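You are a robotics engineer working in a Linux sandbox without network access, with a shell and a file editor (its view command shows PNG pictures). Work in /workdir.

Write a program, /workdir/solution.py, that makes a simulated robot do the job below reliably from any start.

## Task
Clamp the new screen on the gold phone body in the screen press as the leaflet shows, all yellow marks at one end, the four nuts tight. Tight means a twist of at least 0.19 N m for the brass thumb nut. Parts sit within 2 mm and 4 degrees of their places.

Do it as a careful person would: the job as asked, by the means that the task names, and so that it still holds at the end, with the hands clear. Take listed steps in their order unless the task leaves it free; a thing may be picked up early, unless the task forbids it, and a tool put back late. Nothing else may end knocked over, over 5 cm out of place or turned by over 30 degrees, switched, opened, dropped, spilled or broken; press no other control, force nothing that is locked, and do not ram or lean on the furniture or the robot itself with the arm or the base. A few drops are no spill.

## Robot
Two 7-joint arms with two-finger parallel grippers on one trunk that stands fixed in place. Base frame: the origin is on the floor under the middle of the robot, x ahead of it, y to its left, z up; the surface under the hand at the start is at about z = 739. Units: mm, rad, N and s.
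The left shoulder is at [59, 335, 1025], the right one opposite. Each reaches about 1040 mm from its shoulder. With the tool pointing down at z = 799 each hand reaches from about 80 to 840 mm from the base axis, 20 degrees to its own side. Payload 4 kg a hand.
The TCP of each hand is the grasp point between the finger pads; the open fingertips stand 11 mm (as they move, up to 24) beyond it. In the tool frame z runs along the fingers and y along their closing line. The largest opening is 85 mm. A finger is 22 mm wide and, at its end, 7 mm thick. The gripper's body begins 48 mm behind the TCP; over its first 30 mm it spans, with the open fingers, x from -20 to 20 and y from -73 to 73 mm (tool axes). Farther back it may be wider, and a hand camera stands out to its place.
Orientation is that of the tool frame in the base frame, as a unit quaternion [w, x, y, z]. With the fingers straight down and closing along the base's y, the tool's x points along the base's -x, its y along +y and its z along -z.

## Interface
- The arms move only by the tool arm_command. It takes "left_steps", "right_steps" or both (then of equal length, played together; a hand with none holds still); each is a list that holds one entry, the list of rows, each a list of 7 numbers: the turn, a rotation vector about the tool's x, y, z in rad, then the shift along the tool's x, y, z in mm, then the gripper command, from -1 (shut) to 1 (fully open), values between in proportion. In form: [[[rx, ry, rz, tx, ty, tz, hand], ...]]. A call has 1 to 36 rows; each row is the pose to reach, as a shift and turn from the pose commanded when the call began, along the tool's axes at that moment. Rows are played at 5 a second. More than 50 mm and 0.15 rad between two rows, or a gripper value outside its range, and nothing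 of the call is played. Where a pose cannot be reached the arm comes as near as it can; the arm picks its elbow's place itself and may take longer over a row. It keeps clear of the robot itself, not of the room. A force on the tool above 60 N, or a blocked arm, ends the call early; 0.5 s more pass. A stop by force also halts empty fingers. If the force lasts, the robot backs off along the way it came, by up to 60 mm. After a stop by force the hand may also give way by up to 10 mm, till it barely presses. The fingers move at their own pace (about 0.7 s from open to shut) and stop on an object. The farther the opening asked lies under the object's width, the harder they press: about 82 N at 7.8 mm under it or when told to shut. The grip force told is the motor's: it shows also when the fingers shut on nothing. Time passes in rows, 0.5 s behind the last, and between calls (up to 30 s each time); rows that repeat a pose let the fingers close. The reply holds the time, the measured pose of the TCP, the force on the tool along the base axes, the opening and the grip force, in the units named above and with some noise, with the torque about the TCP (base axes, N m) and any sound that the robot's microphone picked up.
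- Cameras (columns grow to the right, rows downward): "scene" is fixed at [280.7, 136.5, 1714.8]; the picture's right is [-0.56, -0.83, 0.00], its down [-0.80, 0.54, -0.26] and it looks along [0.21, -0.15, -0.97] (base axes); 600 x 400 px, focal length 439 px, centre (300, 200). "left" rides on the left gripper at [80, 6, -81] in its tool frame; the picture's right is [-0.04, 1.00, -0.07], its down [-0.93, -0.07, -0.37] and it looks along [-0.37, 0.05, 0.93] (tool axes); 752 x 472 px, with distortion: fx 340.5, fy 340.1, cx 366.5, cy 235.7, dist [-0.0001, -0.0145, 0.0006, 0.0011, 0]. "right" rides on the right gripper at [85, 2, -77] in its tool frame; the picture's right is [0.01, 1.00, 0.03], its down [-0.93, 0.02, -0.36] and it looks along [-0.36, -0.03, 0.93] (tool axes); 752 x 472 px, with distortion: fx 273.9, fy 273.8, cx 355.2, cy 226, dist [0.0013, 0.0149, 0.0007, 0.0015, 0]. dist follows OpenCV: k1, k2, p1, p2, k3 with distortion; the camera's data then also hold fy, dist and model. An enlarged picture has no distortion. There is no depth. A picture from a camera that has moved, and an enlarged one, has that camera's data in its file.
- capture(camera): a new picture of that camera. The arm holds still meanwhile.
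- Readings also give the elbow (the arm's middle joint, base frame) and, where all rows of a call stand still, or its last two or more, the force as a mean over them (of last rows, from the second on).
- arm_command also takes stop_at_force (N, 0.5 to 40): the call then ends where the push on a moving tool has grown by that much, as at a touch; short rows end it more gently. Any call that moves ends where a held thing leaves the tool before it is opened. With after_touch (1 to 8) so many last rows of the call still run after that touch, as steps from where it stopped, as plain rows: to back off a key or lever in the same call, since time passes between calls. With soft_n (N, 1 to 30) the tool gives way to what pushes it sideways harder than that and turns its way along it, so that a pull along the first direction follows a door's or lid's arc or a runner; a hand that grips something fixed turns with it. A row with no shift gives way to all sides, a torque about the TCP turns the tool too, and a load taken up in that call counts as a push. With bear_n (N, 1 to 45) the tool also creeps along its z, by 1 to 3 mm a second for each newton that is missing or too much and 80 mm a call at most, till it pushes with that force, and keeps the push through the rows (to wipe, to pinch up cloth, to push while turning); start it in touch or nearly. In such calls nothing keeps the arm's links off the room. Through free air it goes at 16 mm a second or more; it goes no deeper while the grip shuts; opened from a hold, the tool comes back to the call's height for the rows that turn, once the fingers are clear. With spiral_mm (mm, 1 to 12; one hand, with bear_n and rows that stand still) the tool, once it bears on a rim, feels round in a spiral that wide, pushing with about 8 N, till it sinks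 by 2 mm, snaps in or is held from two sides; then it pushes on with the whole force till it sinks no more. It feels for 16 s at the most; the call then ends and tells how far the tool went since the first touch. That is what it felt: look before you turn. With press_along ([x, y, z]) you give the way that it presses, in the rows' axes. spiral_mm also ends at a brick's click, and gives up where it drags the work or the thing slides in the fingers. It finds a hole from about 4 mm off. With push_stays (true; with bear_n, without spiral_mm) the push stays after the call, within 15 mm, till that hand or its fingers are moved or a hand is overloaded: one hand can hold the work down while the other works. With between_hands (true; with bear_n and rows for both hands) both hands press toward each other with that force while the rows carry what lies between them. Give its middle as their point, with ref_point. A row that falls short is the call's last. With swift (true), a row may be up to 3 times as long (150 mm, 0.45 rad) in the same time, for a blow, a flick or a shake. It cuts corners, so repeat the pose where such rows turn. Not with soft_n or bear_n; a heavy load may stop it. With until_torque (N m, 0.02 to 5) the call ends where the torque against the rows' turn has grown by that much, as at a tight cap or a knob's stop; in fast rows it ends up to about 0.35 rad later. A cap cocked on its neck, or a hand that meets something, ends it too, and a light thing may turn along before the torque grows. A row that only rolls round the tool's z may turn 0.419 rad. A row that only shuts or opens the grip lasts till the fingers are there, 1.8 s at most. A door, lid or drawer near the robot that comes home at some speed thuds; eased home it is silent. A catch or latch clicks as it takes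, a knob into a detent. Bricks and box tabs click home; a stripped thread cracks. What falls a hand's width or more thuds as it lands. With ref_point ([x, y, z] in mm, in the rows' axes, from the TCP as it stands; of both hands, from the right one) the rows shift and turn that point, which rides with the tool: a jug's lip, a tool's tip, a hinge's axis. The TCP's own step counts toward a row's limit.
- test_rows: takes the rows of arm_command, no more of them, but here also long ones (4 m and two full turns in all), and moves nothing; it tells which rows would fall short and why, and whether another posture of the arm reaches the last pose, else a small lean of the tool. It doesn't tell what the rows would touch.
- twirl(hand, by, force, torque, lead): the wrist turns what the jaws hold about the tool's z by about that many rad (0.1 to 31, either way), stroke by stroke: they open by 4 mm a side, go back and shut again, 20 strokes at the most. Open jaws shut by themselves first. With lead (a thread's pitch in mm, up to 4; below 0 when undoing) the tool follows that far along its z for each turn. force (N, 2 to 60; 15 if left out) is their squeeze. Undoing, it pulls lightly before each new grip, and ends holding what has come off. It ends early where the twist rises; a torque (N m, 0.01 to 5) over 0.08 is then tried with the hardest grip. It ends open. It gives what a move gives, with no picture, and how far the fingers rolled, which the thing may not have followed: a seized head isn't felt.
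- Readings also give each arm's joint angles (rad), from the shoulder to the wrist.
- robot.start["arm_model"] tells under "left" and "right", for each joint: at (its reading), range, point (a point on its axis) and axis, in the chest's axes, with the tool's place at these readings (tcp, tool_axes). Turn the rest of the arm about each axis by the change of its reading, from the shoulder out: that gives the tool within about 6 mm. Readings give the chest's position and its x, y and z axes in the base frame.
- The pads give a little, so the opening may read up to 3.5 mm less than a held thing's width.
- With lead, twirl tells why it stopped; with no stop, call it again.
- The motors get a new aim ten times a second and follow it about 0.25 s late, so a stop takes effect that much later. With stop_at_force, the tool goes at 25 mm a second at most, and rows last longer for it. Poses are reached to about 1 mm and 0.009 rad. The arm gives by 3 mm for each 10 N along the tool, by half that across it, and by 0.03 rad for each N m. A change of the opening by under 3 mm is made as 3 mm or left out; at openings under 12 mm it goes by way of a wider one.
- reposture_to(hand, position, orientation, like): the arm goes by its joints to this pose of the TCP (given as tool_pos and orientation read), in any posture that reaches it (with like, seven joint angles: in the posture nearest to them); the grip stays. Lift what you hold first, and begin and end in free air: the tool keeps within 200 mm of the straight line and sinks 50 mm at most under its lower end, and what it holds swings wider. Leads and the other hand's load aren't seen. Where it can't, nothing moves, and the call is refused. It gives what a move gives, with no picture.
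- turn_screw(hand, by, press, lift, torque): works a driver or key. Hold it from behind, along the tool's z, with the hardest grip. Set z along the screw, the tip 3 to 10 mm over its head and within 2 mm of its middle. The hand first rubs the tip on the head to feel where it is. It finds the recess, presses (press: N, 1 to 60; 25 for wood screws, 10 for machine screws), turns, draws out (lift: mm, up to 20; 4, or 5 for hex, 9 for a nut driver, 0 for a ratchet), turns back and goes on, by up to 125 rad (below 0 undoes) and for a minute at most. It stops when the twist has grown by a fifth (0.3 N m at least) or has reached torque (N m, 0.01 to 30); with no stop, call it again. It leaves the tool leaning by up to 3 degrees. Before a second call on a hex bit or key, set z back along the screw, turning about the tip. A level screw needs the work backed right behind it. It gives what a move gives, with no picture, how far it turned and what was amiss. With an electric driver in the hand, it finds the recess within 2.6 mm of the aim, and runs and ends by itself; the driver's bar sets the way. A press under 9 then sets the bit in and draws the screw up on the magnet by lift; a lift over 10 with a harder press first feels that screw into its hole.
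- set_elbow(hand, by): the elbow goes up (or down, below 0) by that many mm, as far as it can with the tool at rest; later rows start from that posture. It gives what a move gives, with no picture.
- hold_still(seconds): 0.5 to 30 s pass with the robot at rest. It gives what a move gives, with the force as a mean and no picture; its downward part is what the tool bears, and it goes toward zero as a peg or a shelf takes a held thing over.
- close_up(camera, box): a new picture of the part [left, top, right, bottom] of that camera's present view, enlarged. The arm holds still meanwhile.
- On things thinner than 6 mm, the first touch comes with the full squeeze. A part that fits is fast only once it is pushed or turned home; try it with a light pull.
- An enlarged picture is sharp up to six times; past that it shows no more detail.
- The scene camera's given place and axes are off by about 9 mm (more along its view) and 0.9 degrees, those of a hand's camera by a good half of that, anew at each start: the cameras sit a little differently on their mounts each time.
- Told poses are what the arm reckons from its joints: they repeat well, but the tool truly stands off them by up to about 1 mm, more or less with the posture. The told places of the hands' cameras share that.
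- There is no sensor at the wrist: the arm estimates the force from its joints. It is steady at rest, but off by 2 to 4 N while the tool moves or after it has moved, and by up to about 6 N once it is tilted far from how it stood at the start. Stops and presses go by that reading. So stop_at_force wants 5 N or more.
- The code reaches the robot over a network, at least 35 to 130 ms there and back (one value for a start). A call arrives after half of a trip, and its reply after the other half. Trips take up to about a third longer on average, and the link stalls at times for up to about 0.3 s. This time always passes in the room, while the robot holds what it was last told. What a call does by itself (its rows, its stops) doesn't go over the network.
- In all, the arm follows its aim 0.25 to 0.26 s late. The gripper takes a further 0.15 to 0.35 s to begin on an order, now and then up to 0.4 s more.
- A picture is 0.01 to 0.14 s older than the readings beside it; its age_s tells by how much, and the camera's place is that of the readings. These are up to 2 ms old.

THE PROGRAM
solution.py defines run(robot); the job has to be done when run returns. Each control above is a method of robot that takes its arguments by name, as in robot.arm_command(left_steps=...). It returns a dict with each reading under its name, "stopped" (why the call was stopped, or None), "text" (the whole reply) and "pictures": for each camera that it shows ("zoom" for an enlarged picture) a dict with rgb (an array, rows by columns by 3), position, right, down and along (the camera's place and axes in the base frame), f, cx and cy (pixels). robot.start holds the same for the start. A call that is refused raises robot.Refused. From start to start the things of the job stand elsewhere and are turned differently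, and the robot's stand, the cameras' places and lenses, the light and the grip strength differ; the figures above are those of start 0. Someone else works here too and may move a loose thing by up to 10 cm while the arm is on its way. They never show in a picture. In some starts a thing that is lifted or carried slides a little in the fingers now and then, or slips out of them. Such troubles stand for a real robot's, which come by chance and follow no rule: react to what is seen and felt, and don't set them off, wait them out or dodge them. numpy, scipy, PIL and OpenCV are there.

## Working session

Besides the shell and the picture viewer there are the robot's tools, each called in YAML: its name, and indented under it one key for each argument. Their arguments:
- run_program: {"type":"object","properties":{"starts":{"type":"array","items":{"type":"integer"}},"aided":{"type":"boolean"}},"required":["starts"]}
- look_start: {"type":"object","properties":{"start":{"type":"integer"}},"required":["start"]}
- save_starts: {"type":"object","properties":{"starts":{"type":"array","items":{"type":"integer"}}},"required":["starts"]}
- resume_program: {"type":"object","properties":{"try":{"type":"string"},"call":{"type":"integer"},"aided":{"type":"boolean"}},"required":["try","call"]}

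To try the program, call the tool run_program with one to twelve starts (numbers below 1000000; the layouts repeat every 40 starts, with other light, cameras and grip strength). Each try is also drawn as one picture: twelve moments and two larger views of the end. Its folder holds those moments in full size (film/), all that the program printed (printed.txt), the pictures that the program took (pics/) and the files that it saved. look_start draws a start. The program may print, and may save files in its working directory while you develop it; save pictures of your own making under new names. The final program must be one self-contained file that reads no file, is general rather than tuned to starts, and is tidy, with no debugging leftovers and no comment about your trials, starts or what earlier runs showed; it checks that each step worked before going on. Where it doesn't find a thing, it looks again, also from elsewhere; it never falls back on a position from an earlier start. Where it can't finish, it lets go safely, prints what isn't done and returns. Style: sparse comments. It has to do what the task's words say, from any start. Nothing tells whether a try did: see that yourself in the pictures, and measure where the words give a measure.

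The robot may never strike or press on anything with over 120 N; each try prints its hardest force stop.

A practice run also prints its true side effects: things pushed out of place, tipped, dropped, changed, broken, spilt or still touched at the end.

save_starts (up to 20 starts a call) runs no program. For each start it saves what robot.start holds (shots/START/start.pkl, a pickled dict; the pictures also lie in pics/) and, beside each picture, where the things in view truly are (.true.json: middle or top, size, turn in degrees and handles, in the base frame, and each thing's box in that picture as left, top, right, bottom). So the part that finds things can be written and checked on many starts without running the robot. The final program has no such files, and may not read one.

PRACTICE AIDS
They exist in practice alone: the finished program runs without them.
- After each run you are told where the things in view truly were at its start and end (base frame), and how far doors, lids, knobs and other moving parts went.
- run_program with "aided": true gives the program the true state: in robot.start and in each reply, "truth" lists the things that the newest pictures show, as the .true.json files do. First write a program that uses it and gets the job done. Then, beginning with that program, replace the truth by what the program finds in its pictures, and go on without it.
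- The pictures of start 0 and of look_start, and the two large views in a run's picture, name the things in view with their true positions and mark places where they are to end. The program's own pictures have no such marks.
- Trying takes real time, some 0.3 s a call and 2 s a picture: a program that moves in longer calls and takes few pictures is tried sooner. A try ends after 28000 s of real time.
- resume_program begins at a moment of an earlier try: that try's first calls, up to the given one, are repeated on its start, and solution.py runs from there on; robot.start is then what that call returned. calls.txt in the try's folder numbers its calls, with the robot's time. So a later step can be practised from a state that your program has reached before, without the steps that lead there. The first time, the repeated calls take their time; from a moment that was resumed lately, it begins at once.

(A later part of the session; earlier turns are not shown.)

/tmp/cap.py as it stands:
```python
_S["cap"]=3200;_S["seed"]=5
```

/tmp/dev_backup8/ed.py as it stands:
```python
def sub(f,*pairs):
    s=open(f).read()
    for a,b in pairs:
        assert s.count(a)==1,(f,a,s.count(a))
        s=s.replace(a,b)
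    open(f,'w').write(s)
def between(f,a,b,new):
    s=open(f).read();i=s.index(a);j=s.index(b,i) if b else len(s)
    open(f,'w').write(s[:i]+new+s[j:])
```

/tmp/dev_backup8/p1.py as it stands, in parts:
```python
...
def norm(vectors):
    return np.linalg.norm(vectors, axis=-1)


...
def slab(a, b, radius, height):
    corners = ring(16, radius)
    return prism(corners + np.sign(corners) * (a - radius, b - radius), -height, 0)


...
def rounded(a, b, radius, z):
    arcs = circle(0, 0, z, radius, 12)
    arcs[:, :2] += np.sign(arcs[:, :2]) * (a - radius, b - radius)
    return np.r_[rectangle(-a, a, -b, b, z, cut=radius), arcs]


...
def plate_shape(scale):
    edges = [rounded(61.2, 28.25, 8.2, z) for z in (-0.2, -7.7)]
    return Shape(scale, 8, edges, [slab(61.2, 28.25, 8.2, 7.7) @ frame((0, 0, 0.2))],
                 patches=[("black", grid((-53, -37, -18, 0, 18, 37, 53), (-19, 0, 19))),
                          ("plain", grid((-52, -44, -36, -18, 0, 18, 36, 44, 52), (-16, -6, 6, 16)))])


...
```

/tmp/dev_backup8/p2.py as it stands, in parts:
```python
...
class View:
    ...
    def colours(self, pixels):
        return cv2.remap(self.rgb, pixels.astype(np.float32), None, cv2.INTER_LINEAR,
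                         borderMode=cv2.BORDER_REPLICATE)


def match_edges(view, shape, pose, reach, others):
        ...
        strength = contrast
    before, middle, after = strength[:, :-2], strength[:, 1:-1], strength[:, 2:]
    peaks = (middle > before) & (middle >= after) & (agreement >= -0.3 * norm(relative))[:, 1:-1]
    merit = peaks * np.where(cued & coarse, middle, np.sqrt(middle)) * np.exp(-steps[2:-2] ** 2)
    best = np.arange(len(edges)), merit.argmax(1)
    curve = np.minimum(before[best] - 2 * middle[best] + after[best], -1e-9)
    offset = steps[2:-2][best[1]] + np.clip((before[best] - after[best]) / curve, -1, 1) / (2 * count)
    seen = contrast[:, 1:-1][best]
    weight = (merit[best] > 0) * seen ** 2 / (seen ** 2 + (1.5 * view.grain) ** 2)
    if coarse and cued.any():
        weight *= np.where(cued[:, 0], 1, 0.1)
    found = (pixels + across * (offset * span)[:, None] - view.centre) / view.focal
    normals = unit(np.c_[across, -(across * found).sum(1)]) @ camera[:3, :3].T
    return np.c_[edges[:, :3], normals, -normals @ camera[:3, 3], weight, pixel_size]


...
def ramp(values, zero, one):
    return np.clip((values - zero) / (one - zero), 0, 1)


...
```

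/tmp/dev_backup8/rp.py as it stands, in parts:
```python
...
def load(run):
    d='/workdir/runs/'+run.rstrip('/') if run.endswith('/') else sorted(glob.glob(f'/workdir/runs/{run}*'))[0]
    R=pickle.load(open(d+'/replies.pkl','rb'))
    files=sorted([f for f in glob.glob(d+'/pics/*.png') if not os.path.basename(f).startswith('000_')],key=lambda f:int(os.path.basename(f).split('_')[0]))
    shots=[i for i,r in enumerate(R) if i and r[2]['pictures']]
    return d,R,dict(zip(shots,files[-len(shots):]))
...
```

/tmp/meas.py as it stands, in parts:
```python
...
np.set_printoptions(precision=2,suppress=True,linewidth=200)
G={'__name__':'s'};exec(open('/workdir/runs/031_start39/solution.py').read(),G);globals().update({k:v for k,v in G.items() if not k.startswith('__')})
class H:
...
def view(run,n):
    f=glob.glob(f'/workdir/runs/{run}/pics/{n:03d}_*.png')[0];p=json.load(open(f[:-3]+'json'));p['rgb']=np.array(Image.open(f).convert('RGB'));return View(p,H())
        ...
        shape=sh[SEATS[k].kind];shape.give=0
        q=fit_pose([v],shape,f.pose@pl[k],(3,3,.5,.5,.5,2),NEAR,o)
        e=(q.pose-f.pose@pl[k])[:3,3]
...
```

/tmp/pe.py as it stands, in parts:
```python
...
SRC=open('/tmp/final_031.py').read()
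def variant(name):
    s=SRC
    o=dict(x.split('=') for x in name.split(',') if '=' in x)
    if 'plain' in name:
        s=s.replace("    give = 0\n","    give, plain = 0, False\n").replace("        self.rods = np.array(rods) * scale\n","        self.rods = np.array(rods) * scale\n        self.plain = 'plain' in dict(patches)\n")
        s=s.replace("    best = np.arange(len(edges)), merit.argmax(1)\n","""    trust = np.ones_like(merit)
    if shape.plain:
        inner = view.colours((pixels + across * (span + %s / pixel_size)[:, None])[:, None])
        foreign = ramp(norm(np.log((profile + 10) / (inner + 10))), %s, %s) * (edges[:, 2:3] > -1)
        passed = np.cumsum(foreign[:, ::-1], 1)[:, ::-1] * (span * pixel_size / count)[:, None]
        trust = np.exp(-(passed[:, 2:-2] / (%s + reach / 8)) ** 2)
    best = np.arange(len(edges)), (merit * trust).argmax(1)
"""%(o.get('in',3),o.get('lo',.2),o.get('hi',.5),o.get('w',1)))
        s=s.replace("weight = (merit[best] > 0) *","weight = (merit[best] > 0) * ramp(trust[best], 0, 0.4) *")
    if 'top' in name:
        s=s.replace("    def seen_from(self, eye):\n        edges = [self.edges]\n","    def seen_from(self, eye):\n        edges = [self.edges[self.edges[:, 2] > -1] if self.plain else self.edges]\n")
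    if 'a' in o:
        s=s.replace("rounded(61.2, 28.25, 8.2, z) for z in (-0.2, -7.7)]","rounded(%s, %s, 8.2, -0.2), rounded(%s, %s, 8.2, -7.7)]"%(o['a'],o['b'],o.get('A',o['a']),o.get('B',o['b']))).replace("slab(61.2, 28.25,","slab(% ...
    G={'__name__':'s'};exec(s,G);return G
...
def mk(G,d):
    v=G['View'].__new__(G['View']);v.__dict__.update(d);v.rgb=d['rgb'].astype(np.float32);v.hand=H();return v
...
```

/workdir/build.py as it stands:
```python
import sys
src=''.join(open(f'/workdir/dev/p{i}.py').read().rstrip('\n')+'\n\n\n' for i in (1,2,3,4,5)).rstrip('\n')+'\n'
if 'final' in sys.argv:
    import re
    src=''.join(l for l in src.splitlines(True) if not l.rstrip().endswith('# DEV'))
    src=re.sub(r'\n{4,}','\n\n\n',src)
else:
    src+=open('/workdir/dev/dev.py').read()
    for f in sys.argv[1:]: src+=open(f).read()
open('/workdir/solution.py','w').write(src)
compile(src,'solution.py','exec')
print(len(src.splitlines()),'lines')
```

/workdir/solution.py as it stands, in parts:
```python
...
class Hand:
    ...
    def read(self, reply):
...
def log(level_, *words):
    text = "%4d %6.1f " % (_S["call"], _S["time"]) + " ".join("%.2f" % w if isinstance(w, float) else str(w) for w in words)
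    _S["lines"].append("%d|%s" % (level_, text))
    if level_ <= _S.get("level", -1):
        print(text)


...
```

```bash
cd /workdir && python - <<'E'
import sys;sys.path.insert(0,'dev')
from ed import *
sub('dev/p1.py',
("        self.rods = np.array(rods) * scale\n","        self.rods, self.plain = np.array(rods) * scale, \"plain\" in dict(patches)\n"),
("        edges = [self.edges]\n","        edges = [self.edges[self.edges[:, 2] > -1] if self.plain else self.edges]\n"),
("    give = 0\n","    give, plain = 0, False\n"),
("rounded(61.2, 28.25, 8.2, z) for z in (-0.2, -7.7)]","rounded(61.3, 28.38, 8.3, z) for z in (-0.2, -7.7)]"),
("slab(61.2, 28.25, 8.2, 7.7)","slab(61.3, 28.38, 8.3, 7.7)"))
sub('dev/p2.py',
("    best = np.arange(len(edges)), merit.argmax(1)\n","""    trust = np.ones_like(merit)
    if shape.plain:
        # The rim of a plain top is the first edge on the way out.
        inner = view.colours((pixels + across * (span + 2.5 / pixel_size)[:, None])[:, None])
        foreign = ramp(norm(np.log((profile + 10) / (inner + 10))), 0.2, 0.5)
        passed = np.cumsum(foreign[:, ::-1], 1)[:, ::-1] * (span * pixel_size / count)[:, None]
        trust = np.exp(-(passed[:, 2:-2] / (np.maximum(1, 2 * pixel_size[:, None]) + reach / 8)) ** 2)
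    best = np.arange(len(edges)), (merit * trust).argmax(1)
"""),
("    weight = (merit[best] > 0) * seen ** 2 /","    weight = (merit[best] > 0) * ramp(trust[best], 0, 0.4) * seen ** 2 /"))
sub('/tmp/pe.py',("    s=SRC\n","    s=SRC if 'new' not in name else open('/tmp/new.py').read()\n"))
E
python build.py final && cp solution.py /tmp/new.py && awk 'length>112' solution.py; python /tmp/pe.py new; sed 's#/workdir/runs/031_start39/solution.py#/tmp/new.py#; s/(3,3,.5,.5,.5,2)/(3,3,1.5,2,2,2)/' /tmp/meas.py > /tmp/meas2.py; python /tmp/meas2.py | cut -d'|' -f1,4
cat > /tmp/pt.py <<'E'
import sys;sys.path.insert(0,'/tmp')
from pe import *
for f in sorted(glob.glob('/tmp/plate_032*.pkl')):
    K=pickle.load(open(f,'rb'))
    for k in K:
        o=[]
        for name in('old','new'):
            G=variant(name);r=G['best_fit'](mk(G,k['view']),G['plate_shape'](k['scale']),*k['args'])
            o+=[G['apply'](r.pose,(0,0,-4*k['scale']))-k['truth'][0]['centre'],'%.2f'%r.support]
        print(f[11:-4],k['call'],k['who'],*o)
E
python /tmp/pt.py
```

```text
1651 lines
== new   s2-s1: x z pitch | placed-s2 x | placed x y z pitch | supports
mean [ 0.02 -0.07  0.06 -0.16  0.25  0.24  0.28 -0.12  9.59  9.23  9.08  9.38]
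std  [ 0.20  0.78  0.13  0.89  0.93  0.54  0.16  0.13  0.33  0.30  0.38  0.32]
min  [-0.41 -3.71 -0.21 -2.58 -2.17 -0.83 -0.09 -0.36  8.64  8.64  8.25  8.64]
28 | plate 0.82 0.95 seen [0.31 0.76 0.44] true [0.5  1.25]
29 | plate 0.71 0.86 seen [0.99 0.61 0.1 ] true [0.75 0.5 ]
30 | plate 0.84 0.97 seen [-0.32 -0.21  0.41] true [-0.25 -1.  ]
31 | plate 0.78 0.88 seen [-0.06  0.66  0.41] true [ 0.5  -0.25]
32 | plate 0.80 0.94 seen [ 0.13 -0.02  0.32] true [-0.25  1.  ]
33 | plate 0.76 0.94 seen [0.2  1.83 0.17] true [0.25 1.  ]
34 | plate 0.75 0.88 seen [-0.41 -0.08  0.18] true [ 0.5 -0.5]
35 | plate 0.73 0.92 seen [-0.21  0.48  0.33] true [0. 1.]
36 | plate 0.76 0.95 seen [-0.02  0.61  0.08] true [0.5  0.25]
37 | plate 0.71 0.94 seen [ 0.46 -0.38  0.43] true [ 0.75 -0.5 ]
38 | plate 0.72 0.95 seen [0.97 0.07 0.47] true [ 1.25 -0.75]
39 | plate 0.84 0.91 seen [ 0.13 -1.31  0.36] true [ 0.  -1.5]
032_start34 117 locate [-0.2 -1.1 -0.4] 0.92 [-0.1 -1.0 -0.3] 0.89
032_start34 123 sight [-0.5 -0.2  0.1] 0.91 [-0.5 -0.6 -0.4] 0.89
032_start34 125 sight [ 0.1 -0.2  0.6] 0.90 [ 0.0 -0.7  0.1] 0.86
032_start34 129 locate [-0.6  2.8  0.4] 0.91 [-0.5 -0.1 -0.7] 0.88
032_start34 137 locate [-0.5  2.6  0.3] 0.93 [-0.4 -0.5 -1.2] 0.86
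032_start34 143 sight [-0.0  0.2  0.3] 0.97 [-0.0 -0.2 -0.2] 0.91
032_start34 145 sight [ 0.2  0.4  0.4] 0.96 [ 0.2 -0.0 -0.1] 0.87
032_start34 149 locate [-0.1  0.5  0.2] 0.87 [-0.1  0.1 -0.4] 0.88
032_start39 119 locate [-0.6 -0.1  1.3] 0.92 [-0.6 -0.3  0.7] 1.00
032_start39 125 sight [-0.0  0.3  1.7] 0.95 [ 0.0 -0.5  1.3] 0.94
032_start39 127 sight [-0.2  0.9  2.5] 0.88 [-0.2 -1.1  1.9] 0.92
032_start39 131 locate [ 0.1 -0.3  1.6] 0.94 [ 0.2 -0.5  1.0] 0.91
032_start39 139 locate [ 0.3 -0.2  1.7] 0.91 [ 0.4 -0.4  1.1] 0.94
032_start39 145 sight [ 0.5 -0.6  1.4] 0.95 [ 0.5 -0.7  1.0] 0.92
032_start39 147 sight [ 0.4  1.1  2.0] 0.83 [ 0.4 -0.0  1.4] 0.92
032_start39 151 locate [ 0.1 -0.5  1.9] 0.94 [ 0.1 -0.6  1.3] 0.91
```

```bash
cd /workdir && python build.py /tmp/cap.py
```

```text
1749 lines
```

run_program:
  starts: [30,32,36,39,33,34,12345,99842]
  aided: true

```text
start 30: the program ran to its end; ended at 761 s after 360 calls; force stops 0; side effects: none; picture: runs/033_start30/film.png
truly, at the start (base frame, mm): green mould end middle [634.0, 64.0, 752.0], turned 12.0 degrees; blue clamp bar middle [538.0, 274.0, 752.0], turned -89.0 degrees; green mould end middle [642.0, -36.0, 752.0], turned 11.0 degrees; blue clamp bar middle [549.0, -267.0, 752.0], turned -89.0 degrees; gold phone body middle [502.0, 177.0, 752.0], turned 100.0 degrees; new white screen middle [583.0, 178.0, 749.0], turned 101.0 degrees; orange foam pad middle [509.0, -172.0, 749.0], turned -89.0 degrees; black pressure plate middle [608.0, -169.0, 752.0], turned -93.0 degrees; brass thumb nut middle [519.0, 310.0, 747.0], turned -1.0 degrees; brass thumb nut middle [570.0, 340.0, 747.0], turned 117.0 degrees; brass thumb nut middle [514.0, -305.0, 747.0],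 turned 31.0 degrees; brass thumb nut middle [572.0, -317.0, 747.0], turned 10.0 degrees; screen press middle [529.0, 3.0, 769.0], turned -89.0 degrees; grey job board middle [558.0, 4.0, 741.0], turned -89.0 degrees; leaflet middle [806.0, 72.0, 867.0], turned -100.0 degrees; green radio board middle [507.0, -444.0, 750.0], turned -77.0 degrees
truly, at the end (base frame, mm): green mould end middle [528.0, 67.0, 766.0], turned 91.0 degrees; blue clamp bar middle [530.0, -28.0, 788.0], turned -89.0 degrees; green mould end middle [531.0, -58.0, 766.0], turned -89.0 degrees; blue clamp bar middle [529.0, 38.0, 788.0], turned -89.0 degrees; black pressure plate middle [530.0, 4.0, 779.0], turned -89.0 degrees; brass thumb nut middle [479.0, 36.0, 799.0], turned -74.0 degrees; brass thumb nut middle [578.0, 38.0, 799.0], turned 32.0 degrees; brass thumb nut middle [579.0, -28.0, 799.0], turned 46.0 degrees; brass thumb nut middle [481.0, -30.0, 799.0], turned 15.0 degrees; blue contact plate middle [431.0, -462.0, 750.0], turned -77.0 degrees; green radio board middle [507.0, -444.0, 750.0], turned -77.0 degrees; test fixture middle [481.0, -586.0, 759.0], turned -77.0 degrees; beige job board middle [505.0, -580.0, 742.0], turned -77.0 degrees
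Trying the nut again: the fingers did not get hold
 360  761.2 end: real 1427 cpu 22 retries 1

start 32: the program ran to its end; ended at 777 s after 379 calls; force stops 0; side effects: none; picture: runs/033_start32/film.png
truly, at the start (base frame, mm): green mould end middle [705.0, -4.0, 764.0], turned -176.0 degrees; blue clamp bar middle [641.0, 252.0, 764.0], turned -96.0 degrees; green mould end middle [682.0, -88.0, 764.0], turned -7.0 degrees; blue clamp bar middle [581.0, -316.0, 764.0], turned -96.0 degrees; gold phone body middle [594.0, 155.0, 764.0], turned -96.0 degrees; new white screen middle [672.0, 148.0, 762.0], turned 72.0 degrees; orange foam pad middle [555.0, -211.0, 760.0], turned -96.0 degrees; black pressure plate middle [646.0, -205.0, 764.0], turned -75.0 degrees; brass thumb nut middle [609.0, 327.0, 759.0], turned -18.0 degrees; brass thumb nut middle [688.0, 289.0, 759.0], turned -177.0 degrees; brass thumb nut middle [561.0, -367.0, 759.0], turned -105.0 degrees; brass thumb nut middle [602.0, -384.0, 759.0], turned 37.0 degrees; screen press middle [597.0, -31.0, 779.0], turned -96.0 degrees; grey job board middle [625.0, -33.0, 753.0], turned -96.0 degrees; blue contact plate middle [514.0, -491.0, 762.0], turned -100.0 degrees; green radio board middle [590.0, -504.0, 762.0], turned -100.0 degrees
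truly, at the end (base frame, mm): green mould end middle [591.0, -88.0, 776.0], turned -96.0 degrees; blue clamp bar middle [594.0, -60.0, 796.0], turned -97.0 degrees; green mould end middle [603.0, 26.0, 776.0], turned 84.0 degrees; blue clamp bar middle [600.0, 0.0, 796.0], turned -96.0 degrees; gold phone body middle [598.0, -31.0, 774.0], turned -96.0 degrees; new white screen middle [597.0, -31.0, 779.0], turned -96.0 degrees; orange foam pad middle [597.0, -31.0, 782.0], turned -96.0 degrees; black pressure plate middle [597.0, -31.0, 788.0], turned -96.0 degrees; brass thumb nut middle [556.0, 4.0, 806.0], turned -28.0 degrees; brass thumb nut middle [645.0, -6.0, 806.0], turned -179.0 degrees; brass thumb nut middle [639.0, -65.0, 806.0], turned -14.0 degrees; brass thumb nut middle [549.0, -56.0, 806.0], turned 138.0 degrees; blue contact plate middle [514.0, -491.0, 762.0], turned -100.0 degrees; green radio board middle [590.0, -504.0, 762.0], turned -100.0 degrees; test fixture middle [511.0, -622.0, 771.0], turned -100.0 degrees; beige job board middle [535.0, -626.0, 754.0], turned -100.0 degrees
Trying the bar again: it slipped out of the fingers
 379  777.2 end: real 1644 cpu 18 retries 1

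start 36: the program ran to its end; ended at 928 s after 436 calls; force stops 0; side effects: none; picture: runs/033_start36/film.png
truly, at the start (base frame, mm): green mould end middle [674.0, 56.0, 763.0], turned 175.0 degrees; blue clamp bar middle [559.0, 255.0, 762.0], turned -77.0 degrees; green mould end middle [690.0, -68.0, 763.0], turned 11.0 degrees; blue clamp bar middle [609.0, -307.0, 762.0], turned 86.0 degrees; gold phone body middle [525.0, 158.0, 762.0], turned 94.0 degrees; new white screen middle [624.0, 163.0, 760.0], turned 93.0 degrees; orange foam pad middle [577.0, -208.0, 759.0], turned -85.0 degrees; black pressure plate middle [660.0, -187.0, 762.0], turned -67.0 degrees; brass thumb nut middle [533.0, 327.0, 758.0], turned 175.0 degrees; brass thumb nut middle [601.0, 332.0, 758.0], turned -152.0 degrees; brass thumb nut middle [583.0, -348.0, 758.0], turned -77.0 degrees; brass thumb nut middle [652.0, -370.0, 758.0], turned 44.0 degrees; screen press middle [584.0, -22.0, 778.0], turned -85.0 degrees; grey job board middle [612.0, -20.0, 752.0], turned -85.0 degrees; blue contact plate middle [598.0, -492.0, 761.0], turned -99.0 degrees; green radio board middle [671.0, -504.0, 760.0], turned -99.0 degrees
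truly, at the end (base frame, mm): green mould end middle [578.0, 36.0, 775.0], turned 95.0 degrees; blue clamp bar middle [580.0, 9.0, 796.0], turned -86.0 degrees; green mould end middle [589.0, -81.0, 775.0], turned -85.0 degrees; blue clamp bar middle [586.0, -53.0, 796.0], turned 95.0 degrees; gold phone body middle [583.0, -23.0, 773.0], turned -85.0 degrees; new white screen middle [584.0, -22.0, 778.0], turned -85.0 degrees; orange foam pad middle [583.0, -22.0, 782.0], turned -85.0 degrees; black pressure plate middle [583.0, -21.0, 788.0], turned -85.0 degrees; brass thumb nut middle [540.0, -57.0, 806.0], turned -38.0 degrees; brass thumb nut middle [626.0, 13.0, 806.0], turned -13.0 degrees; brass thumb nut middle [632.0, -49.0, 806.0], turned 145.0 degrees; brass thumb nut middle [534.0, 5.0, 806.0], turned -43.0 degrees; blue contact plate middle [598.0, -492.0, 761.0], turned -99.0 degrees; test fixture middle [597.0, -619.0, 769.0], turned -99.0 degrees; green radio board middle [671.0, -504.0, 760.0], turned -99.0 degrees; beige job board middle [619.0, -623.0, 753.0], turned -99.0 degrees
Trying the nut again: it slipped out of the fingers
Trying the nut again: the fingers did not get hold
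 436  928.1 end: real 1658 cpu 28 retries 2

start 39: the program ran to its end; ended at 840 s after 376 calls; force stops 0; side effects: none; picture: runs/033_start39/film.png
truly, at the start (base frame, mm): green mould end middle [643.0, 19.0, 762.0], turned -6.0 degrees; blue clamp bar middle [541.0, 226.0, 761.0], turned 90.0 degrees; green mould end middle [618.0, -88.0, 762.0], turned 1.0 degrees; blue clamp bar middle [531.0, -304.0, 761.0], turned 92.0 degrees; gold phone body middle [501.0, 132.0, 761.0], turned 90.0 degrees; new white screen middle [594.0, 130.0, 759.0], turned -93.0 degrees; orange foam pad middle [500.0, -212.0, 758.0], turned -90.0 degrees; black pressure plate middle [596.0, -210.0, 761.0], turned 90.0 degrees; brass thumb nut middle [525.0, 264.0, 757.0], turned 162.0 degrees; brass thumb nut middle [568.0, 283.0, 757.0], turned 134.0 degrees; brass thumb nut middle [494.0, -350.0, 757.0], turned -134.0 degrees; brass thumb nut middle [567.0, -345.0, 757.0], turned 1.0 degrees; screen press middle [525.0, -40.0, 779.0], turned -90.0 degrees; grey job board middle [555.0, -40.0, 751.0], turned -90.0 degrees; leaflet middle [825.0, -137.0, 877.0], turned -78.0 degrees; green radio board middle [537.0, -537.0, 759.0], turned -83.0 degrees
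truly, at the end (base frame, mm): green mould end middle [532.0, 21.0, 775.0], turned 80.0 degrees; blue clamp bar middle [514.0, -72.0, 797.0], turned 80.0 degrees; green mould end middle [510.0, -101.0, 775.0], turned -100.0 degrees; blue clamp bar middle [526.0, -7.0, 797.0], turned 79.0 degrees; gold phone body middle [521.0, -40.0, 773.0], turned -100.0 degrees; new white screen middle [522.0, -40.0, 778.0], turned -100.0 degrees; orange foam pad middle [520.0, -39.0, 782.0], turned -100.0 degrees; black pressure plate middle [521.0, -39.0, 789.0], turned 80.0 degrees; brass thumb nut middle [479.0, 1.0, 808.0], turned -31.0 degrees; brass thumb nut middle [575.0, -16.0, 808.0], turned -71.0 degrees; brass thumb nut middle [467.0, -63.0, 808.0], turned 131.0 degrees; brass thumb nut middle [563.0, -80.0, 808.0], turned -109.0 degrees; blue contact plate middle [464.0, -546.0, 759.0], turned -83.0 degrees; green radio board middle [537.0, -537.0, 759.0], turned -83.0 degrees; test fixture middle [498.0, -668.0, 768.0], turned -83.0 degrees; beige job board middle [521.0, -665.0, 752.0], turned -83.0 degrees
 376  840.3 end: real 1653 cpu 19 retries 0

start 33: the program ran to its end; ended at 1177 s after 513 calls; force stops 0; side effects: none; picture: runs/033_start33/film.png
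truly, at the start (base frame, mm): green mould end middle [726.0, -103.0, 768.0], turned 3.0 degrees; blue clamp bar middle [652.0, 120.0, 767.0], turned 86.0 degrees; green mould end middle [707.0, -206.0, 768.0], turned -6.0 degrees; blue clamp bar middle [600.0, -414.0, 767.0], turned -96.0 degrees; gold phone body middle [606.0, 29.0, 766.0], turned 84.0 degrees; new white screen middle [689.0, 22.0, 764.0], turned 87.0 degrees; orange foam pad middle [572.0, -315.0, 761.0], turned -96.0 degrees; black pressure plate middle [669.0, -327.0, 767.0], turned -101.0 degrees; brass thumb nut middle [613.0, 183.0, 762.0], turned -60.0 degrees; brass thumb nut middle [704.0, 161.0, 762.0], turned 113.0 degrees; brass thumb nut middle [551.0, -473.0, 762.0], turned 48.0 degrees; brass thumb nut middle [636.0, -474.0, 762.0], turned -31.0 degrees; screen press middle [612.0, -145.0, 785.0], turned -96.0 degrees; blue contact plate middle [532.0, -570.0, 765.0], turned -95.0 degrees; grey job board middle [640.0, -148.0, 756.0], turned -96.0 degrees; green radio board middle [612.0, -577.0, 765.0], turned -95.0 degrees
truly, at the end (base frame, mm): green mould end middle [605.0, -211.0, 781.0], turned -96.0 degrees; blue clamp bar middle [607.0, -180.0, 804.0], turned 84.0 degrees; green mould end middle [617.0, -80.0, 781.0], turned 84.0 degrees; blue clamp bar middle [614.0, -111.0, 804.0], turned -96.0 degrees; gold phone body middle [611.0, -145.0, 779.0], turned -95.0 degrees; new white screen middle [611.0, -146.0, 785.0], turned -96.0 degrees; orange foam pad middle [612.0, -147.0, 789.0], turned -96.0 degrees; black pressure plate middle [612.0, -146.0, 796.0], turned -96.0 degrees; brass thumb nut middle [557.0, -175.0, 816.0], turned 69.0 degrees; brass thumb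 nut middle [666.0, -117.0, 816.0], turned -130.0 degrees; brass thumb nut middle [563.0, -107.0, 816.0], turned 179.0 degrees; brass thumb nut middle [659.0, -185.0, 816.0], turned 158.0 degrees; blue contact plate middle [532.0, -570.0, 765.0], turned -95.0 degrees; green radio board middle [612.0, -577.0, 765.0], turned -95.0 degrees; test fixture middle [540.0, -707.0, 775.0], turned -95.0 degrees; beige job board middle [565.0, -709.0, 757.0], turned -95.0 degrees
Trying the plate again: it slipped out of the fingers
Trying the nut again: it slipped out of the fingers
Trying the nut again: it slipped out of the fingers
 513 1176.9 end: real 2066 cpu 58 retries 3

start 34: the program ran to its end; ended at 796 s after 368 calls; force stops 0; side effects: none; picture: runs/033_start34/film.png
truly, at the start (base frame, mm): green mould end middle [751.0, -25.0, 754.0], turned -167.0 degrees; blue clamp bar middle [646.0, 194.0, 754.0], turned -89.0 degrees; green mould end middle [744.0, -131.0, 754.0], turned 11.0 degrees; blue clamp bar middle [658.0, -341.0, 754.0], turned -89.0 degrees; gold phone body middle [609.0, 98.0, 754.0], turned -89.0 degrees; new white screen middle [699.0, 99.0, 751.0], turned -87.0 degrees; orange foam pad middle [617.0, -247.0, 751.0], turned -89.0 degrees; black pressure plate middle [707.0, -255.0, 754.0], turned 87.0 degrees; brass thumb nut middle [626.0, 239.0, 750.0], turned -28.0 degrees; brass thumb nut middle [679.0, 254.0, 750.0], turned 82.0 degrees; brass thumb nut middle [637.0, -392.0, 750.0], turned 22.0 degrees; brass thumb nut middle [701.0, -404.0, 750.0], turned -55.0 degrees; screen press middle [637.0, -74.0, 771.0], turned -89.0 degrees; grey job board middle [666.0, -73.0, 743.0], turned -89.0 degrees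; blue contact plate middle [609.0, -561.0, 754.0], turned -98.0 degrees
truly, at the end (base frame, mm): green mould end middle [638.0, -136.0, 767.0], turned -89.0 degrees; blue clamp bar middle [639.0, -107.0, 789.0], turned -89.0 degrees; green mould end middle [636.0, -14.0, 767.0], turned 91.0 degrees; blue clamp bar middle [637.0, -42.0, 789.0], turned -89.0 degrees; gold phone body middle [637.0, -76.0, 765.0], turned -89.0 degrees; new white screen middle [637.0, -75.0, 770.0], turned -89.0 degrees; orange foam pad middle [638.0, -75.0, 774.0], turned -88.0 degrees; black pressure plate middle [638.0, -74.0, 781.0], turned 91.0 degrees; brass thumb nut middle [685.0, -42.0, 800.0], turned 31.0 degrees; brass thumb nut middle [589.0, -44.0, 800.0], turned 129.0 degrees; brass thumb nut middle [590.0, -107.0, 800.0], turned 161.0 degrees; brass thumb nut middle [686.0, -106.0, 800.0], turned 83.0 degrees; blue contact plate middle [609.0, -561.0, 754.0], turned -98.0 degrees; green radio board middle [690.0, -572.0, 753.0], turned -98.0 degrees; test fixture middle [610.0, -701.0, 763.0], turned -98.0 degrees
 368  796.4 end: real 1419 cpu 23 retries 0

start 12345: the program ran to its end; ended at 649 s after 251 calls; force stops 0; side effects: none; picture: runs/033_start12345/film.png
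truly, at the start (base frame, mm): green mould end middle [729.0, 64.0, 767.0], turned 5.0 degrees; blue clamp bar middle [622.0, 286.0, 766.0], turned -85.0 degrees; green mould end middle [744.0, -42.0, 767.0], turned 7.0 degrees; blue clamp bar middle [674.0, -283.0, 766.0], turned -85.0 degrees; gold phone body middle [595.0, 192.0, 766.0], turned 96.0 degrees; new white screen middle [678.0, 193.0, 763.0], turned -80.0 degrees; orange foam pad middle [628.0, -186.0, 763.0], turned -85.0 degrees; black pressure plate middle [716.0, -183.0, 766.0], turned 105.0 degrees; brass thumb nut middle [592.0, 340.0, 762.0], turned 145.0 degrees; brass thumb nut middle [648.0, 354.0, 762.0], turned 26.0 degrees; brass thumb nut middle [640.0, -346.0, 762.0], turned 22.0 degrees; brass thumb nut middle [719.0, -348.0, 762.0], turned 162.0 degrees; screen press middle [634.0, 0.0, 784.0], turned -85.0 degrees; grey job board middle [662.0, 3.0, 755.0], turned -85.0 degrees; leaflet middle [872.0, 72.0, 881.0], turned -82.0 degrees
truly, at the end (base frame, mm): green mould end middle [628.0, 65.0, 780.0], turned 94.0 degrees; blue clamp bar middle [622.0, 287.0, 766.0], turned -85.0 degrees; green mould end middle [641.0, -63.0, 780.0], turned -85.0 degrees; blue clamp bar middle [674.0, -283.0, 766.0], turned -85.0 degrees; gold phone body middle [670.0, 117.0, 767.0], turned 5.0 degrees; new white screen middle [675.0, 210.0, 763.0], turned -85.0 degrees; orange foam pad middle [628.0, -185.0, 763.0], turned -85.0 degrees; black pressure plate middle [716.0, -182.0, 766.0], turned 105.0 degrees; brass thumb nut middle [593.0, 341.0, 762.0], turned 145.0 degrees; brass thumb nut middle [648.0, 355.0, 762.0], turned 26.0 degrees; brass thumb nut middle [640.0, -345.0, 762.0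], turned 22.0 degrees; brass thumb nut middle [719.0, -347.0, 762.0], turned 162.0 degrees; blue contact plate middle [672.0, -461.0, 764.0], turned -104.0 degrees; test fixture middle [659.0, -594.0, 774.0], turned -104.0 degrees
Trying the body again: it slipped out of the fingers
Trying the body again: the fingers did not get hold
Trying the body again: the fingers did not get hold
Trying the body again: it slipped out of the fingers
Trying the body again: it slipped out of the fingers
Trying the body again: it slipped out of the fingers
Trying the body again: the fingers did not get hold
Trying the body again: it slipped out of the fingers
Trying the body again: the fingers did not get hold
Trying the body again: it slipped out of the fingers
Trying the body again: it slipped out of the fingers
Trying the body again: it slipped out of the fingers
Not done, as the body could not be fitted. Still to fit: body, screen, foam, plate, bar, bar, nut, nut, nut, nut.
 251  649.4 end: real 919 cpu 329 retries 12

start 99842: the program ran to its end; ended at 991 s after 456 calls; force stops 0; side effects: none; picture: runs/033_start99842/film.png
truly, at the start (base frame, mm): green mould end middle [770.0, -58.0, 765.0], turned 173.0 degrees; blue clamp bar middle [706.0, 173.0, 764.0], turned 81.0 degrees; green mould end middle [758.0, -163.0, 765.0], turned 173.0 degrees; blue clamp bar middle [655.0, -375.0, 764.0], turned 90.0 degrees; gold phone body middle [657.0, 89.0, 764.0], turned 82.0 degrees; new white screen middle [743.0, 74.0, 761.0], turned 80.0 degrees; orange foam pad middle [614.0, -271.0, 759.0], turned -97.0 degrees; black pressure plate middle [702.0, -282.0, 764.0], turned 83.0 degrees; brass thumb nut middle [688.0, 230.0, 760.0], turned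 -20.0 degrees; brass thumb nut middle [744.0, 211.0, 760.0], turned -29.0 degrees; brass thumb nut middle [605.0, -415.0, 760.0], turned 159.0 degrees; brass thumb nut middle [679.0, -440.0, 760.0], turned -175.0 degrees; screen press middle [659.0, -98.0, 782.0], turned -97.0 degrees; grey job board middle [688.0, -102.0, 753.0], turned -97.0 degrees; blue contact plate middle [577.0, -562.0, 762.0], turned -104.0 degrees
truly, at the end (base frame, mm): green mould end middle [651.0, -163.0, 779.0], turned -97.0 degrees; blue clamp bar middle [655.0, -133.0, 801.0], turned 83.0 degrees; green mould end middle [667.0, -35.0, 779.0], turned 83.0 degrees; blue clamp bar middle [663.0, -65.0, 801.0], turned 83.0 degrees; gold phone body middle [659.0, -99.0, 776.0], turned -97.0 degrees; new white screen middle [659.0, -100.0, 782.0], turned -97.0 degrees; orange foam pad middle [658.0, -99.0, 786.0], turned -97.0 degrees; black pressure plate middle [659.0, -100.0, 793.0], turned 83.0 degrees; brass thumb nut middle [613.0, -59.0, 813.0], turned -5.0 degrees; brass thumb nut middle [713.0, -71.0, 813.0], turned -29.0 degrees; brass thumb nut middle [705.0, -139.0, 813.0], turned 167.0 degrees; brass thumb nut middle [604.0, -126.0, 813.0], turned -79.0 degrees; blue contact plate middle [577.0, -562.0, 762.0], turned -104.0 degrees; test fixture middle [563.0, -692.0, 771.0], turned -104.0 degrees; green radio board middle [651.0, -581.0, 762.0], turned -104.0 degrees; beige job board middle [586.0, -698.0, 754.0], turned -104.0 degrees
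Trying the nut again: the thread did not take it
Trying the nut again: it slipped out of the fingers
 456  991.0 end: real 1986 cpu 38 retries 2
```

```bash
cd /workdir && grep -E "body" runs/033_start12345/log.txt | grep -v "^[23]" | cut -c1-200 | head -70; echo; grep -hE "placed plate" runs/033_*/log.txt | cut -c1-100; grep -E "  press |twist|tight\?|stroke.*torque" runs/033_start39/log.txt | tail -n +17 | cut -c1-170
```

```text
1|  35   57.0 found body (-194.2 -19.3 2.1 y-179.5 s0.1) 0.94 T[ 0.4 -1.3 -0.5] yaw 96.0/96 tilt 0
1|  65  113.5 plan body ways_to_seat 4.0 left w 61/72 [ 0.   -0.   11.41] tilt -0 lean 0 roll 291 | tilt 0 lean -0 roll 125 | (-0.0 -0.0 13.5 y-0.0 s0.0)
1|  68  119.7 locate body (-195.1 -22.3 2.4 y-178.7 s0.3) 0.97 c1.00 [0.76 0.22 0.29] [-0.09  0.2   0.08] T[ 0.1 -0.6 -0.2] yaw 96.0/96 tilt 0
1|  70  124.8 gripped body 61.1 61.2 [-1.4 -4.5  0.7] [-0.14 -0.18 -0.31]
0|  73  130.4 RETRY body it slipped out of the fingers
1|  79  140.5 inspect body (-93.3 -10.3 79.0 y86.5 s0.4) 3 0.92 (-109.2 -9.9 11.1 y89.1 s36.0) T[ 0.2 -1.3  0.4] yaw 4.0/4 tilt 36
1|  79  140.5 plan body ways_to_seat inf
1|  79  140.5 plan body ways_aside inf
1|  79  140.5 plan body ways_to_tip 19.7 left w 22/31 [-47.9  -33.75  16.51] tilt -35 lean 0 roll 125 | tilt -33 lean 20 roll 113 | (-159.3 -148.0 -4.8 y135.7 s16.1)
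1|  82  161.6 locate body (-110.1 -10.2 10.3 y89.2 s36.0) 0.92 c1.00 [-0.27  1.16 -0.13] [ 0.01 -0.03  0.09] T[-0.2 -0.5 -0.4] yaw 4.0/4 tilt 36
1|  86  169.3 gripped body 21.7 0.0 [-1.8 -3.1  2.1] [-0.06  0.05 -0.02]
0|  87  170.6 RETRY body the fingers did not get hold
1|  94  181.4 inspect body (-110.1 -10.2 10.3 y89.2 s36.0) 3 0.85 (-113.8 -8.9 3.5 y90.6 s17.5) T[-0.2 -0.5  0.2] yaw 5.0/6 tilt 18
1|  94  181.4 plan body ways_to_seat inf
1|  94  181.4 plan body ways_aside inf
1|  94  181.4 plan body ways_to_tip inf
1|  94  181.4 plan body ways_to_push 3.4 left w 0/0 [ 70.64 -46.82  14.89] tilt -0 lean -0 roll 87 | tilt -0 lean -0 roll 87 | (-141.3 -56.5 3.6 y90.6 s17.5)
1|  96  213.8 locate body (-112.8 -8.8 3.5 y90.6 s17.3) 0.94 c1.00 [ 0.08 -0.96 -0.26] [0.23 0.12 0.03] T[-0.  -1.5  0.2] yaw 5.0/6 tilt 18
1| 105  229.8 inspect body (-119.7 -18.5 3.5 y90.6 s17.3) 3 0.94 (-115.5 -11.7 3.0 y90.6 s16.9) T[-0.2  0.  -0.3] yaw 5.0/6 tilt 17
1| 105  229.8 plan body ways_to_seat inf
1| 105  229.8 plan body ways_aside inf
1| 105  229.8 plan body ways_to_tip inf
1| 105  229.8 plan body ways_to_push 4.9 left w 0/0 [-67.8  -45.72  16.76] tilt -0 lean -0 roll 154 | tilt -0 lean -0 roll 149 | (-143.0 35.9 3.0 y90.6 s16.9)
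1| 107  236.9 locate body (-115.7 -12.4 2.7 y90.8 s16.9) 0.97 c1.00 [-0.64  0.26 -0.2 ] [-0.04  0.34  0.19] T[-0.9  0.1 -0.6] yaw 5.0/6 tilt 17
1| 116  256.6 inspect body (-142.6 36.2 2.7 y90.8 s16.9) 3 0.96 (-115.6 43.4 3.2 y90.7 s16.9) T[-0.3 -1.1 -0. ] yaw 5.0/6 tilt 17
1| 116  256.6 plan body ways_to_seat inf
1| 116  256.6 plan body ways_aside inf
1| 116  256.6 plan body ways_to_tip 17.4 left w 39/48 [ 15.04 -17.21  16.47] tilt -0 lean 0 roll 206 | tilt 0 lean 0 roll 211 | (-159.6 -147.4 -4.3 y90.6 s16.9)
1| 118  271.9 locate body (-115.2 43.0 2.9 y90.8 s17.2) 0.98 c1.00 [-0.41 -0.21 -0.47] [-0.29  0.39  0.16] T[-0.7 -1.5 -0.4] yaw 5.0/6 tilt 17
1| 121  278.7 gripped body 38.8 24.0 [-3.5 -8.7 12.3] [ 0.93 -5.68  7.56]
0| 122  280.9 RETRY body the fingers did not get hold
1| 129  292.6 inspect body (-115.2 43.0 2.9 y90.8 s17.2) 3 0.95 (-114.6 43.7 3.7 y90.7 s17.6) T[ 0.  -1.   0.5] yaw 5.0/6 tilt 17
1| 129  292.6 plan body ways_to_seat inf
1| 129  292.6 plan body ways_aside inf
1| 129  292.6 plan body ways_to_tip 17.5 left w 39/48 [ 11.71 -18.13  18.49] tilt 14 lean 0 roll 216 | tilt 14 lean 0 roll 239 | (-159.7 -147.4 -4.0 y90.6 s17.6)
1| 131  298.0 locate body (-114.5 43.5 3.2 y90.7 s17.7) 0.95 c1.00 [-0.15  0.02 -0.51] [-0.13  0.22  0.09] T[-0.1 -1.2 -0. ] yaw 5.0/6 tilt 17
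1| 134  303.9 gripped body 38.7 24.4 [-2.7 -8.6  8.7] [ 0.3  -5.1   5.33]
0| 135  305.4 RETRY body it slipped out of the fingers
1| 142  316.7 inspect body (-111.5 43.2 18.1 y90.7 s18.1) 3 0.94 (-113.7 43.3 3.4 y90.7 s17.9) T[-0.2 -1.   0.2] yaw 5.0/6 tilt 18
1| 142  316.7 plan body ways_to_seat inf
1| 142  316.7 plan body ways_aside inf
1| 142  316.7 plan body ways_to_tip 18.8 left w 39/48 [ 14.94 -17.67  16.68] tilt -0 lean -0 roll 26 | tilt 0 lean -0 roll 74 | (-159.4 -148.1 -3.9 y135.7 s17.9)
1| 145  336.2 locate body (-114.1 42.7 3.5 y90.7 s17.8) 0.98 c1.00 [-0.57  0.42  0.15] [ 0.08 -0.4  -0.07] T[-0.8 -0.6  0.2] yaw 5.0/6 tilt 18
1| 148  342.3 gripped body 38.7 24.4 [-2.  -9.   8.6] [ 0.12 -4.4   6.04]
0| 149  344.1 RETRY body it slipped out of the fingers
1| 156  353.2 inspect body (-111.5 43.4 23.3 y90.7 s18.1) 3 0.83 (-113.7 43.4 3.7 y90.6 s17.8) T[-0.1 -1.   0.4] yaw 5.0/6 tilt 18
1| 156  353.2 plan body ways_to_seat inf
1| 156  353.2 plan body ways_aside inf
1| 156  353.2 plan body ways_to_tip 18.3 left w 39/48 [ 11.79 -18.26  18.55] tilt -14 lean 0 roll 36 | tilt -14 lean -0 roll 59 | (-159.7 -147.4 -3.9 y90.6 s17.9)
1| 158  387.0 locate body (-113.5 43.5 3.1 y90.7 s17.9) 0.97 c1.00 [ 0.14 -0.   -0.65] [-0.11 -0.17  0.08] T[ 0.  -1.2 -0.2] yaw 5.0/6 tilt 18
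1| 161  393.1 gripped body 38.7 24.4 [-1.6 -6.8  7.6] [ 0.4  -4.01  5.55]
0| 162  394.9 RETRY body it slipped out of the fingers
1| 169  404.4 inspect body (-111.8 43.2 18.1 y90.6 s18.3) 3 0.92 (-115.6 43.1 3.1 y90.7 s16.9) T[-0.6 -1.1 -0.2] yaw 5.0/6 tilt 17
1| 169  404.4 plan body ways_to_seat inf
1| 169  404.4 plan body ways_aside inf
1| 169  404.4 plan body ways_to_tip 18.7 left w 41/51 [ 38.08 -15.94  16.54] tilt -0 lean 0 roll 205 | tilt 0 lean 0 roll 209 | (-159.6 -147.4 -4.2 y90.6 s17.0)
1| 171  421.0 locate body (-115.2 43.4 3.0 y90.8 s17.3) 0.98 c1.00 [ 0.27 -0.32 -0.21] [-0.31  0.44  0.19] T[-0.3 -1.5 -0.3] yaw 5.0/6 tilt 17
1| 174  426.7 gripped body 41.3 26.0 [-2.6 -9.1  6.5] [ 0.87 -5.99  6.72]
0| 175  428.9 RETRY body the fingers did not get hold
1| 182  440.7 inspect body (-115.2 43.4 3.0 y90.8 s17.3) 3 0.95 (-115.4 44.0 3.3 y90.7 s17.5) T[ 0.3 -1.2 -0. ] yaw 5.0/6 tilt 17
1| 182  440.7 plan body ways_to_seat inf
1| 182  440.7 plan body ways_aside inf
1| 182  440.7 plan body ways_to_tip 19.2 left w 39/48 [ 14.96 -17.48  16.59] tilt -0 lean -0 roll 206 | tilt 0 lean 0 roll 211 | (-159.6 -147.4 -4.1 y90.7 s17.5)
1| 184  446.0 locate body (-115.1 43.5 3.0 y90.7 s17.4) 1.00 c1.00 [-0.42 -0.23 -0.38] [0.08 0.19 0.06] T[-0.1 -1.6 -0.3] yaw 5.0/6 tilt 17
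1| 187  451.9 gripped body 38.7 25.6 [-2.4 -6.8  8.7] [ 0.17 -4.26  6.7 ]
0| 188  453.5 RETRY body it slipped out of the fingers
1| 195  466.9 inspect body (-111.7 42.4 17.5 y90.7 s17.8) 3 0.94 (-114.0 42.7 3.7 y90.7 s18.0) T[ 0.2 -0.8  0.4] yaw 5.0/6 tilt 18
1| 195  466.9 plan body ways_to_seat inf
1| 195  466.9 plan body ways_aside inf
1| 195  466.9 plan body ways_to_tip 19.5 left w 39/48 [ 11.69 -18.31  18.56] tilt 14 lean 0 roll 216 | tilt 14 lean 0 roll 239 | (-159.7 -147.4 -3.8 y90.7 s18.0)

0| 130  218.1 placed plate off [ 0.7  -0.97 -0.4 ] [ 0.05  0.05 -0.1 ]
0| 144  225.5 placed plate off [ 0.17 -0.54  0.88] [-0.01  0.09 -0.4 ]
0| 163  316.5 placed plate off [-0.38 -0.64  0.75] [-0.29  0.32 -0.19]
0| 129  212.6 placed plate off [ 0.45 -0.74  0.44] [-0.21  0.04  0.18]
0| 130  221.2 placed plate off [-1.34  0.23  0.06] [ 0.12 -0.21 -0.03]
0| 131  238.3 placed plate off [ 0.09  0.03 -0.16] [-0.13  0.06  0.03]
0| 150  271.3 placed plate off [0.69 0.49 1.28] [ 0.26  0.09 -0.05]
2| 169  304.5   press 0.79 [-0.52  0.82  1.22] -0.16
1| 209  423.1 stroke 97.50 2167.50 stopped in row 6 (right hand): the torque grew by the amount 26.0 [ 0.7 -1.7  4.6] -0.38 T[ 0.3 -0.4  6.2] yaw -90.0/172 tilt 0
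1| 211  425.4 twist [0.   0.34] [26. 26.] 0.17 base -0.01
1| 212  426.5 twist [0.   0.34 0.75] [26. 26. 26.] 0.55 base -0.01
0| 213  428.1 tight? True 2280.00 T[ 1.3 -0.4  6.2] yaw -100.0/172 tilt 0
2| 215  429.8   press 0.89 [ 0.29 -0.71  1.13] -0.59
2| 223  447.4   press 0.89 [ 0.42 -0.23  0.75] -0.06
1| 259  551.1 stroke 255.00 2010.00 stopped in row 13 (right hand): the torque grew by the amoun 26.4 [-0.1 -0.7  0.8] -0.28 T[ 0.8 -0.2  6. ] yaw 154.0/179 tilt 0
1| 261  553.4 twist [0.   0.25] [26.4 26.4] 0.12 base 0.03
1| 262  554.5 twist [0.   0.25 0.28] [26.4 26.4 26.4] 0.26 base 0.03
1| 263  555.5 twist [0.   0.25 0.28 0.62] [26.4 26.4 26.4 26.4] 0.45 base 0.03
0| 264  557.1 tight? True 2280.00 T[ 2.8 -2.2  6. ] yaw 138.0/179 tilt 0
2| 266  558.8   press 0.84 [ 1.15 -0.97  0.82] -3.13
2| 275  576.3   press 0.93 [-0.55 -0.53  0.51] 0.23
1| 315  696.5 stroke 97.50 2167.50 stopped in row 6 (left hand): the torque grew by the amount  24.5 [-0.6  1.5  0.8] -0.22 T[-0.6 -0.6  5.9] yaw -44.0/78 tilt 0
1| 317  698.8 twist [0.   0.37] [24.5 24.5] 0.18 base -0.05
1| 318  700.0 twist [ 0.    0.37 -0.18] [24.5 24.5 24.5] 0.18 base -0.05
1| 319  701.1 twist [ 0.    0.37 -0.18  0.05] [24.5 24.5 24.5 24.5] 0.18 base -0.05
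1| 320  702.1 twist [ 0.    0.37 -0.18  0.05  1.01] [24.5 24.5 24.5 24.5 24.8] 0.53 base -0.05
0| 321  703.3 tight? True 2287.50 T[-0.6  0.4  5.9] yaw -67.0/78 tilt 0
2| 323  705.0   press 0.92 [-0.92 -0.9   0.78] -2.08
2| 331  718.6   press 0.92 [0.24 0.05 0.27] 0.03
1| 367  827.6 stroke 255.00 2010.00 stopped in row 13 (left hand): the torque grew by the amount 26.0 [ 3.4 -0.8 -0.5] -0.29 T[-0.7 -0.9  5.9] yaw -9.0/84 tilt 0
1| 369  830.2 twist [0.   0.18] [26. 26.] 0.09 base -0.07
1| 370  831.2 twist [0.   0.18 0.18] [26.  26.  25.7] 0.18 base -0.07
1| 371  832.2 twist [0.   0.18 0.18 0.33] [26.  26.  25.7 26. ] 0.26 base -0.07
1| 372  833.3 twist [0.   0.18 0.18 0.33 0.53] [26.  26.  25.7 26.  26. ] 0.43 base -0.07
0| 373  835.3 tight? True 2287.50 T[-1.7 -3.9  5.9] yaw -31.0/84 tilt 0
2| 375  837.0   press 0.79 [-0.08 -2.39  0.08] -4.23
```

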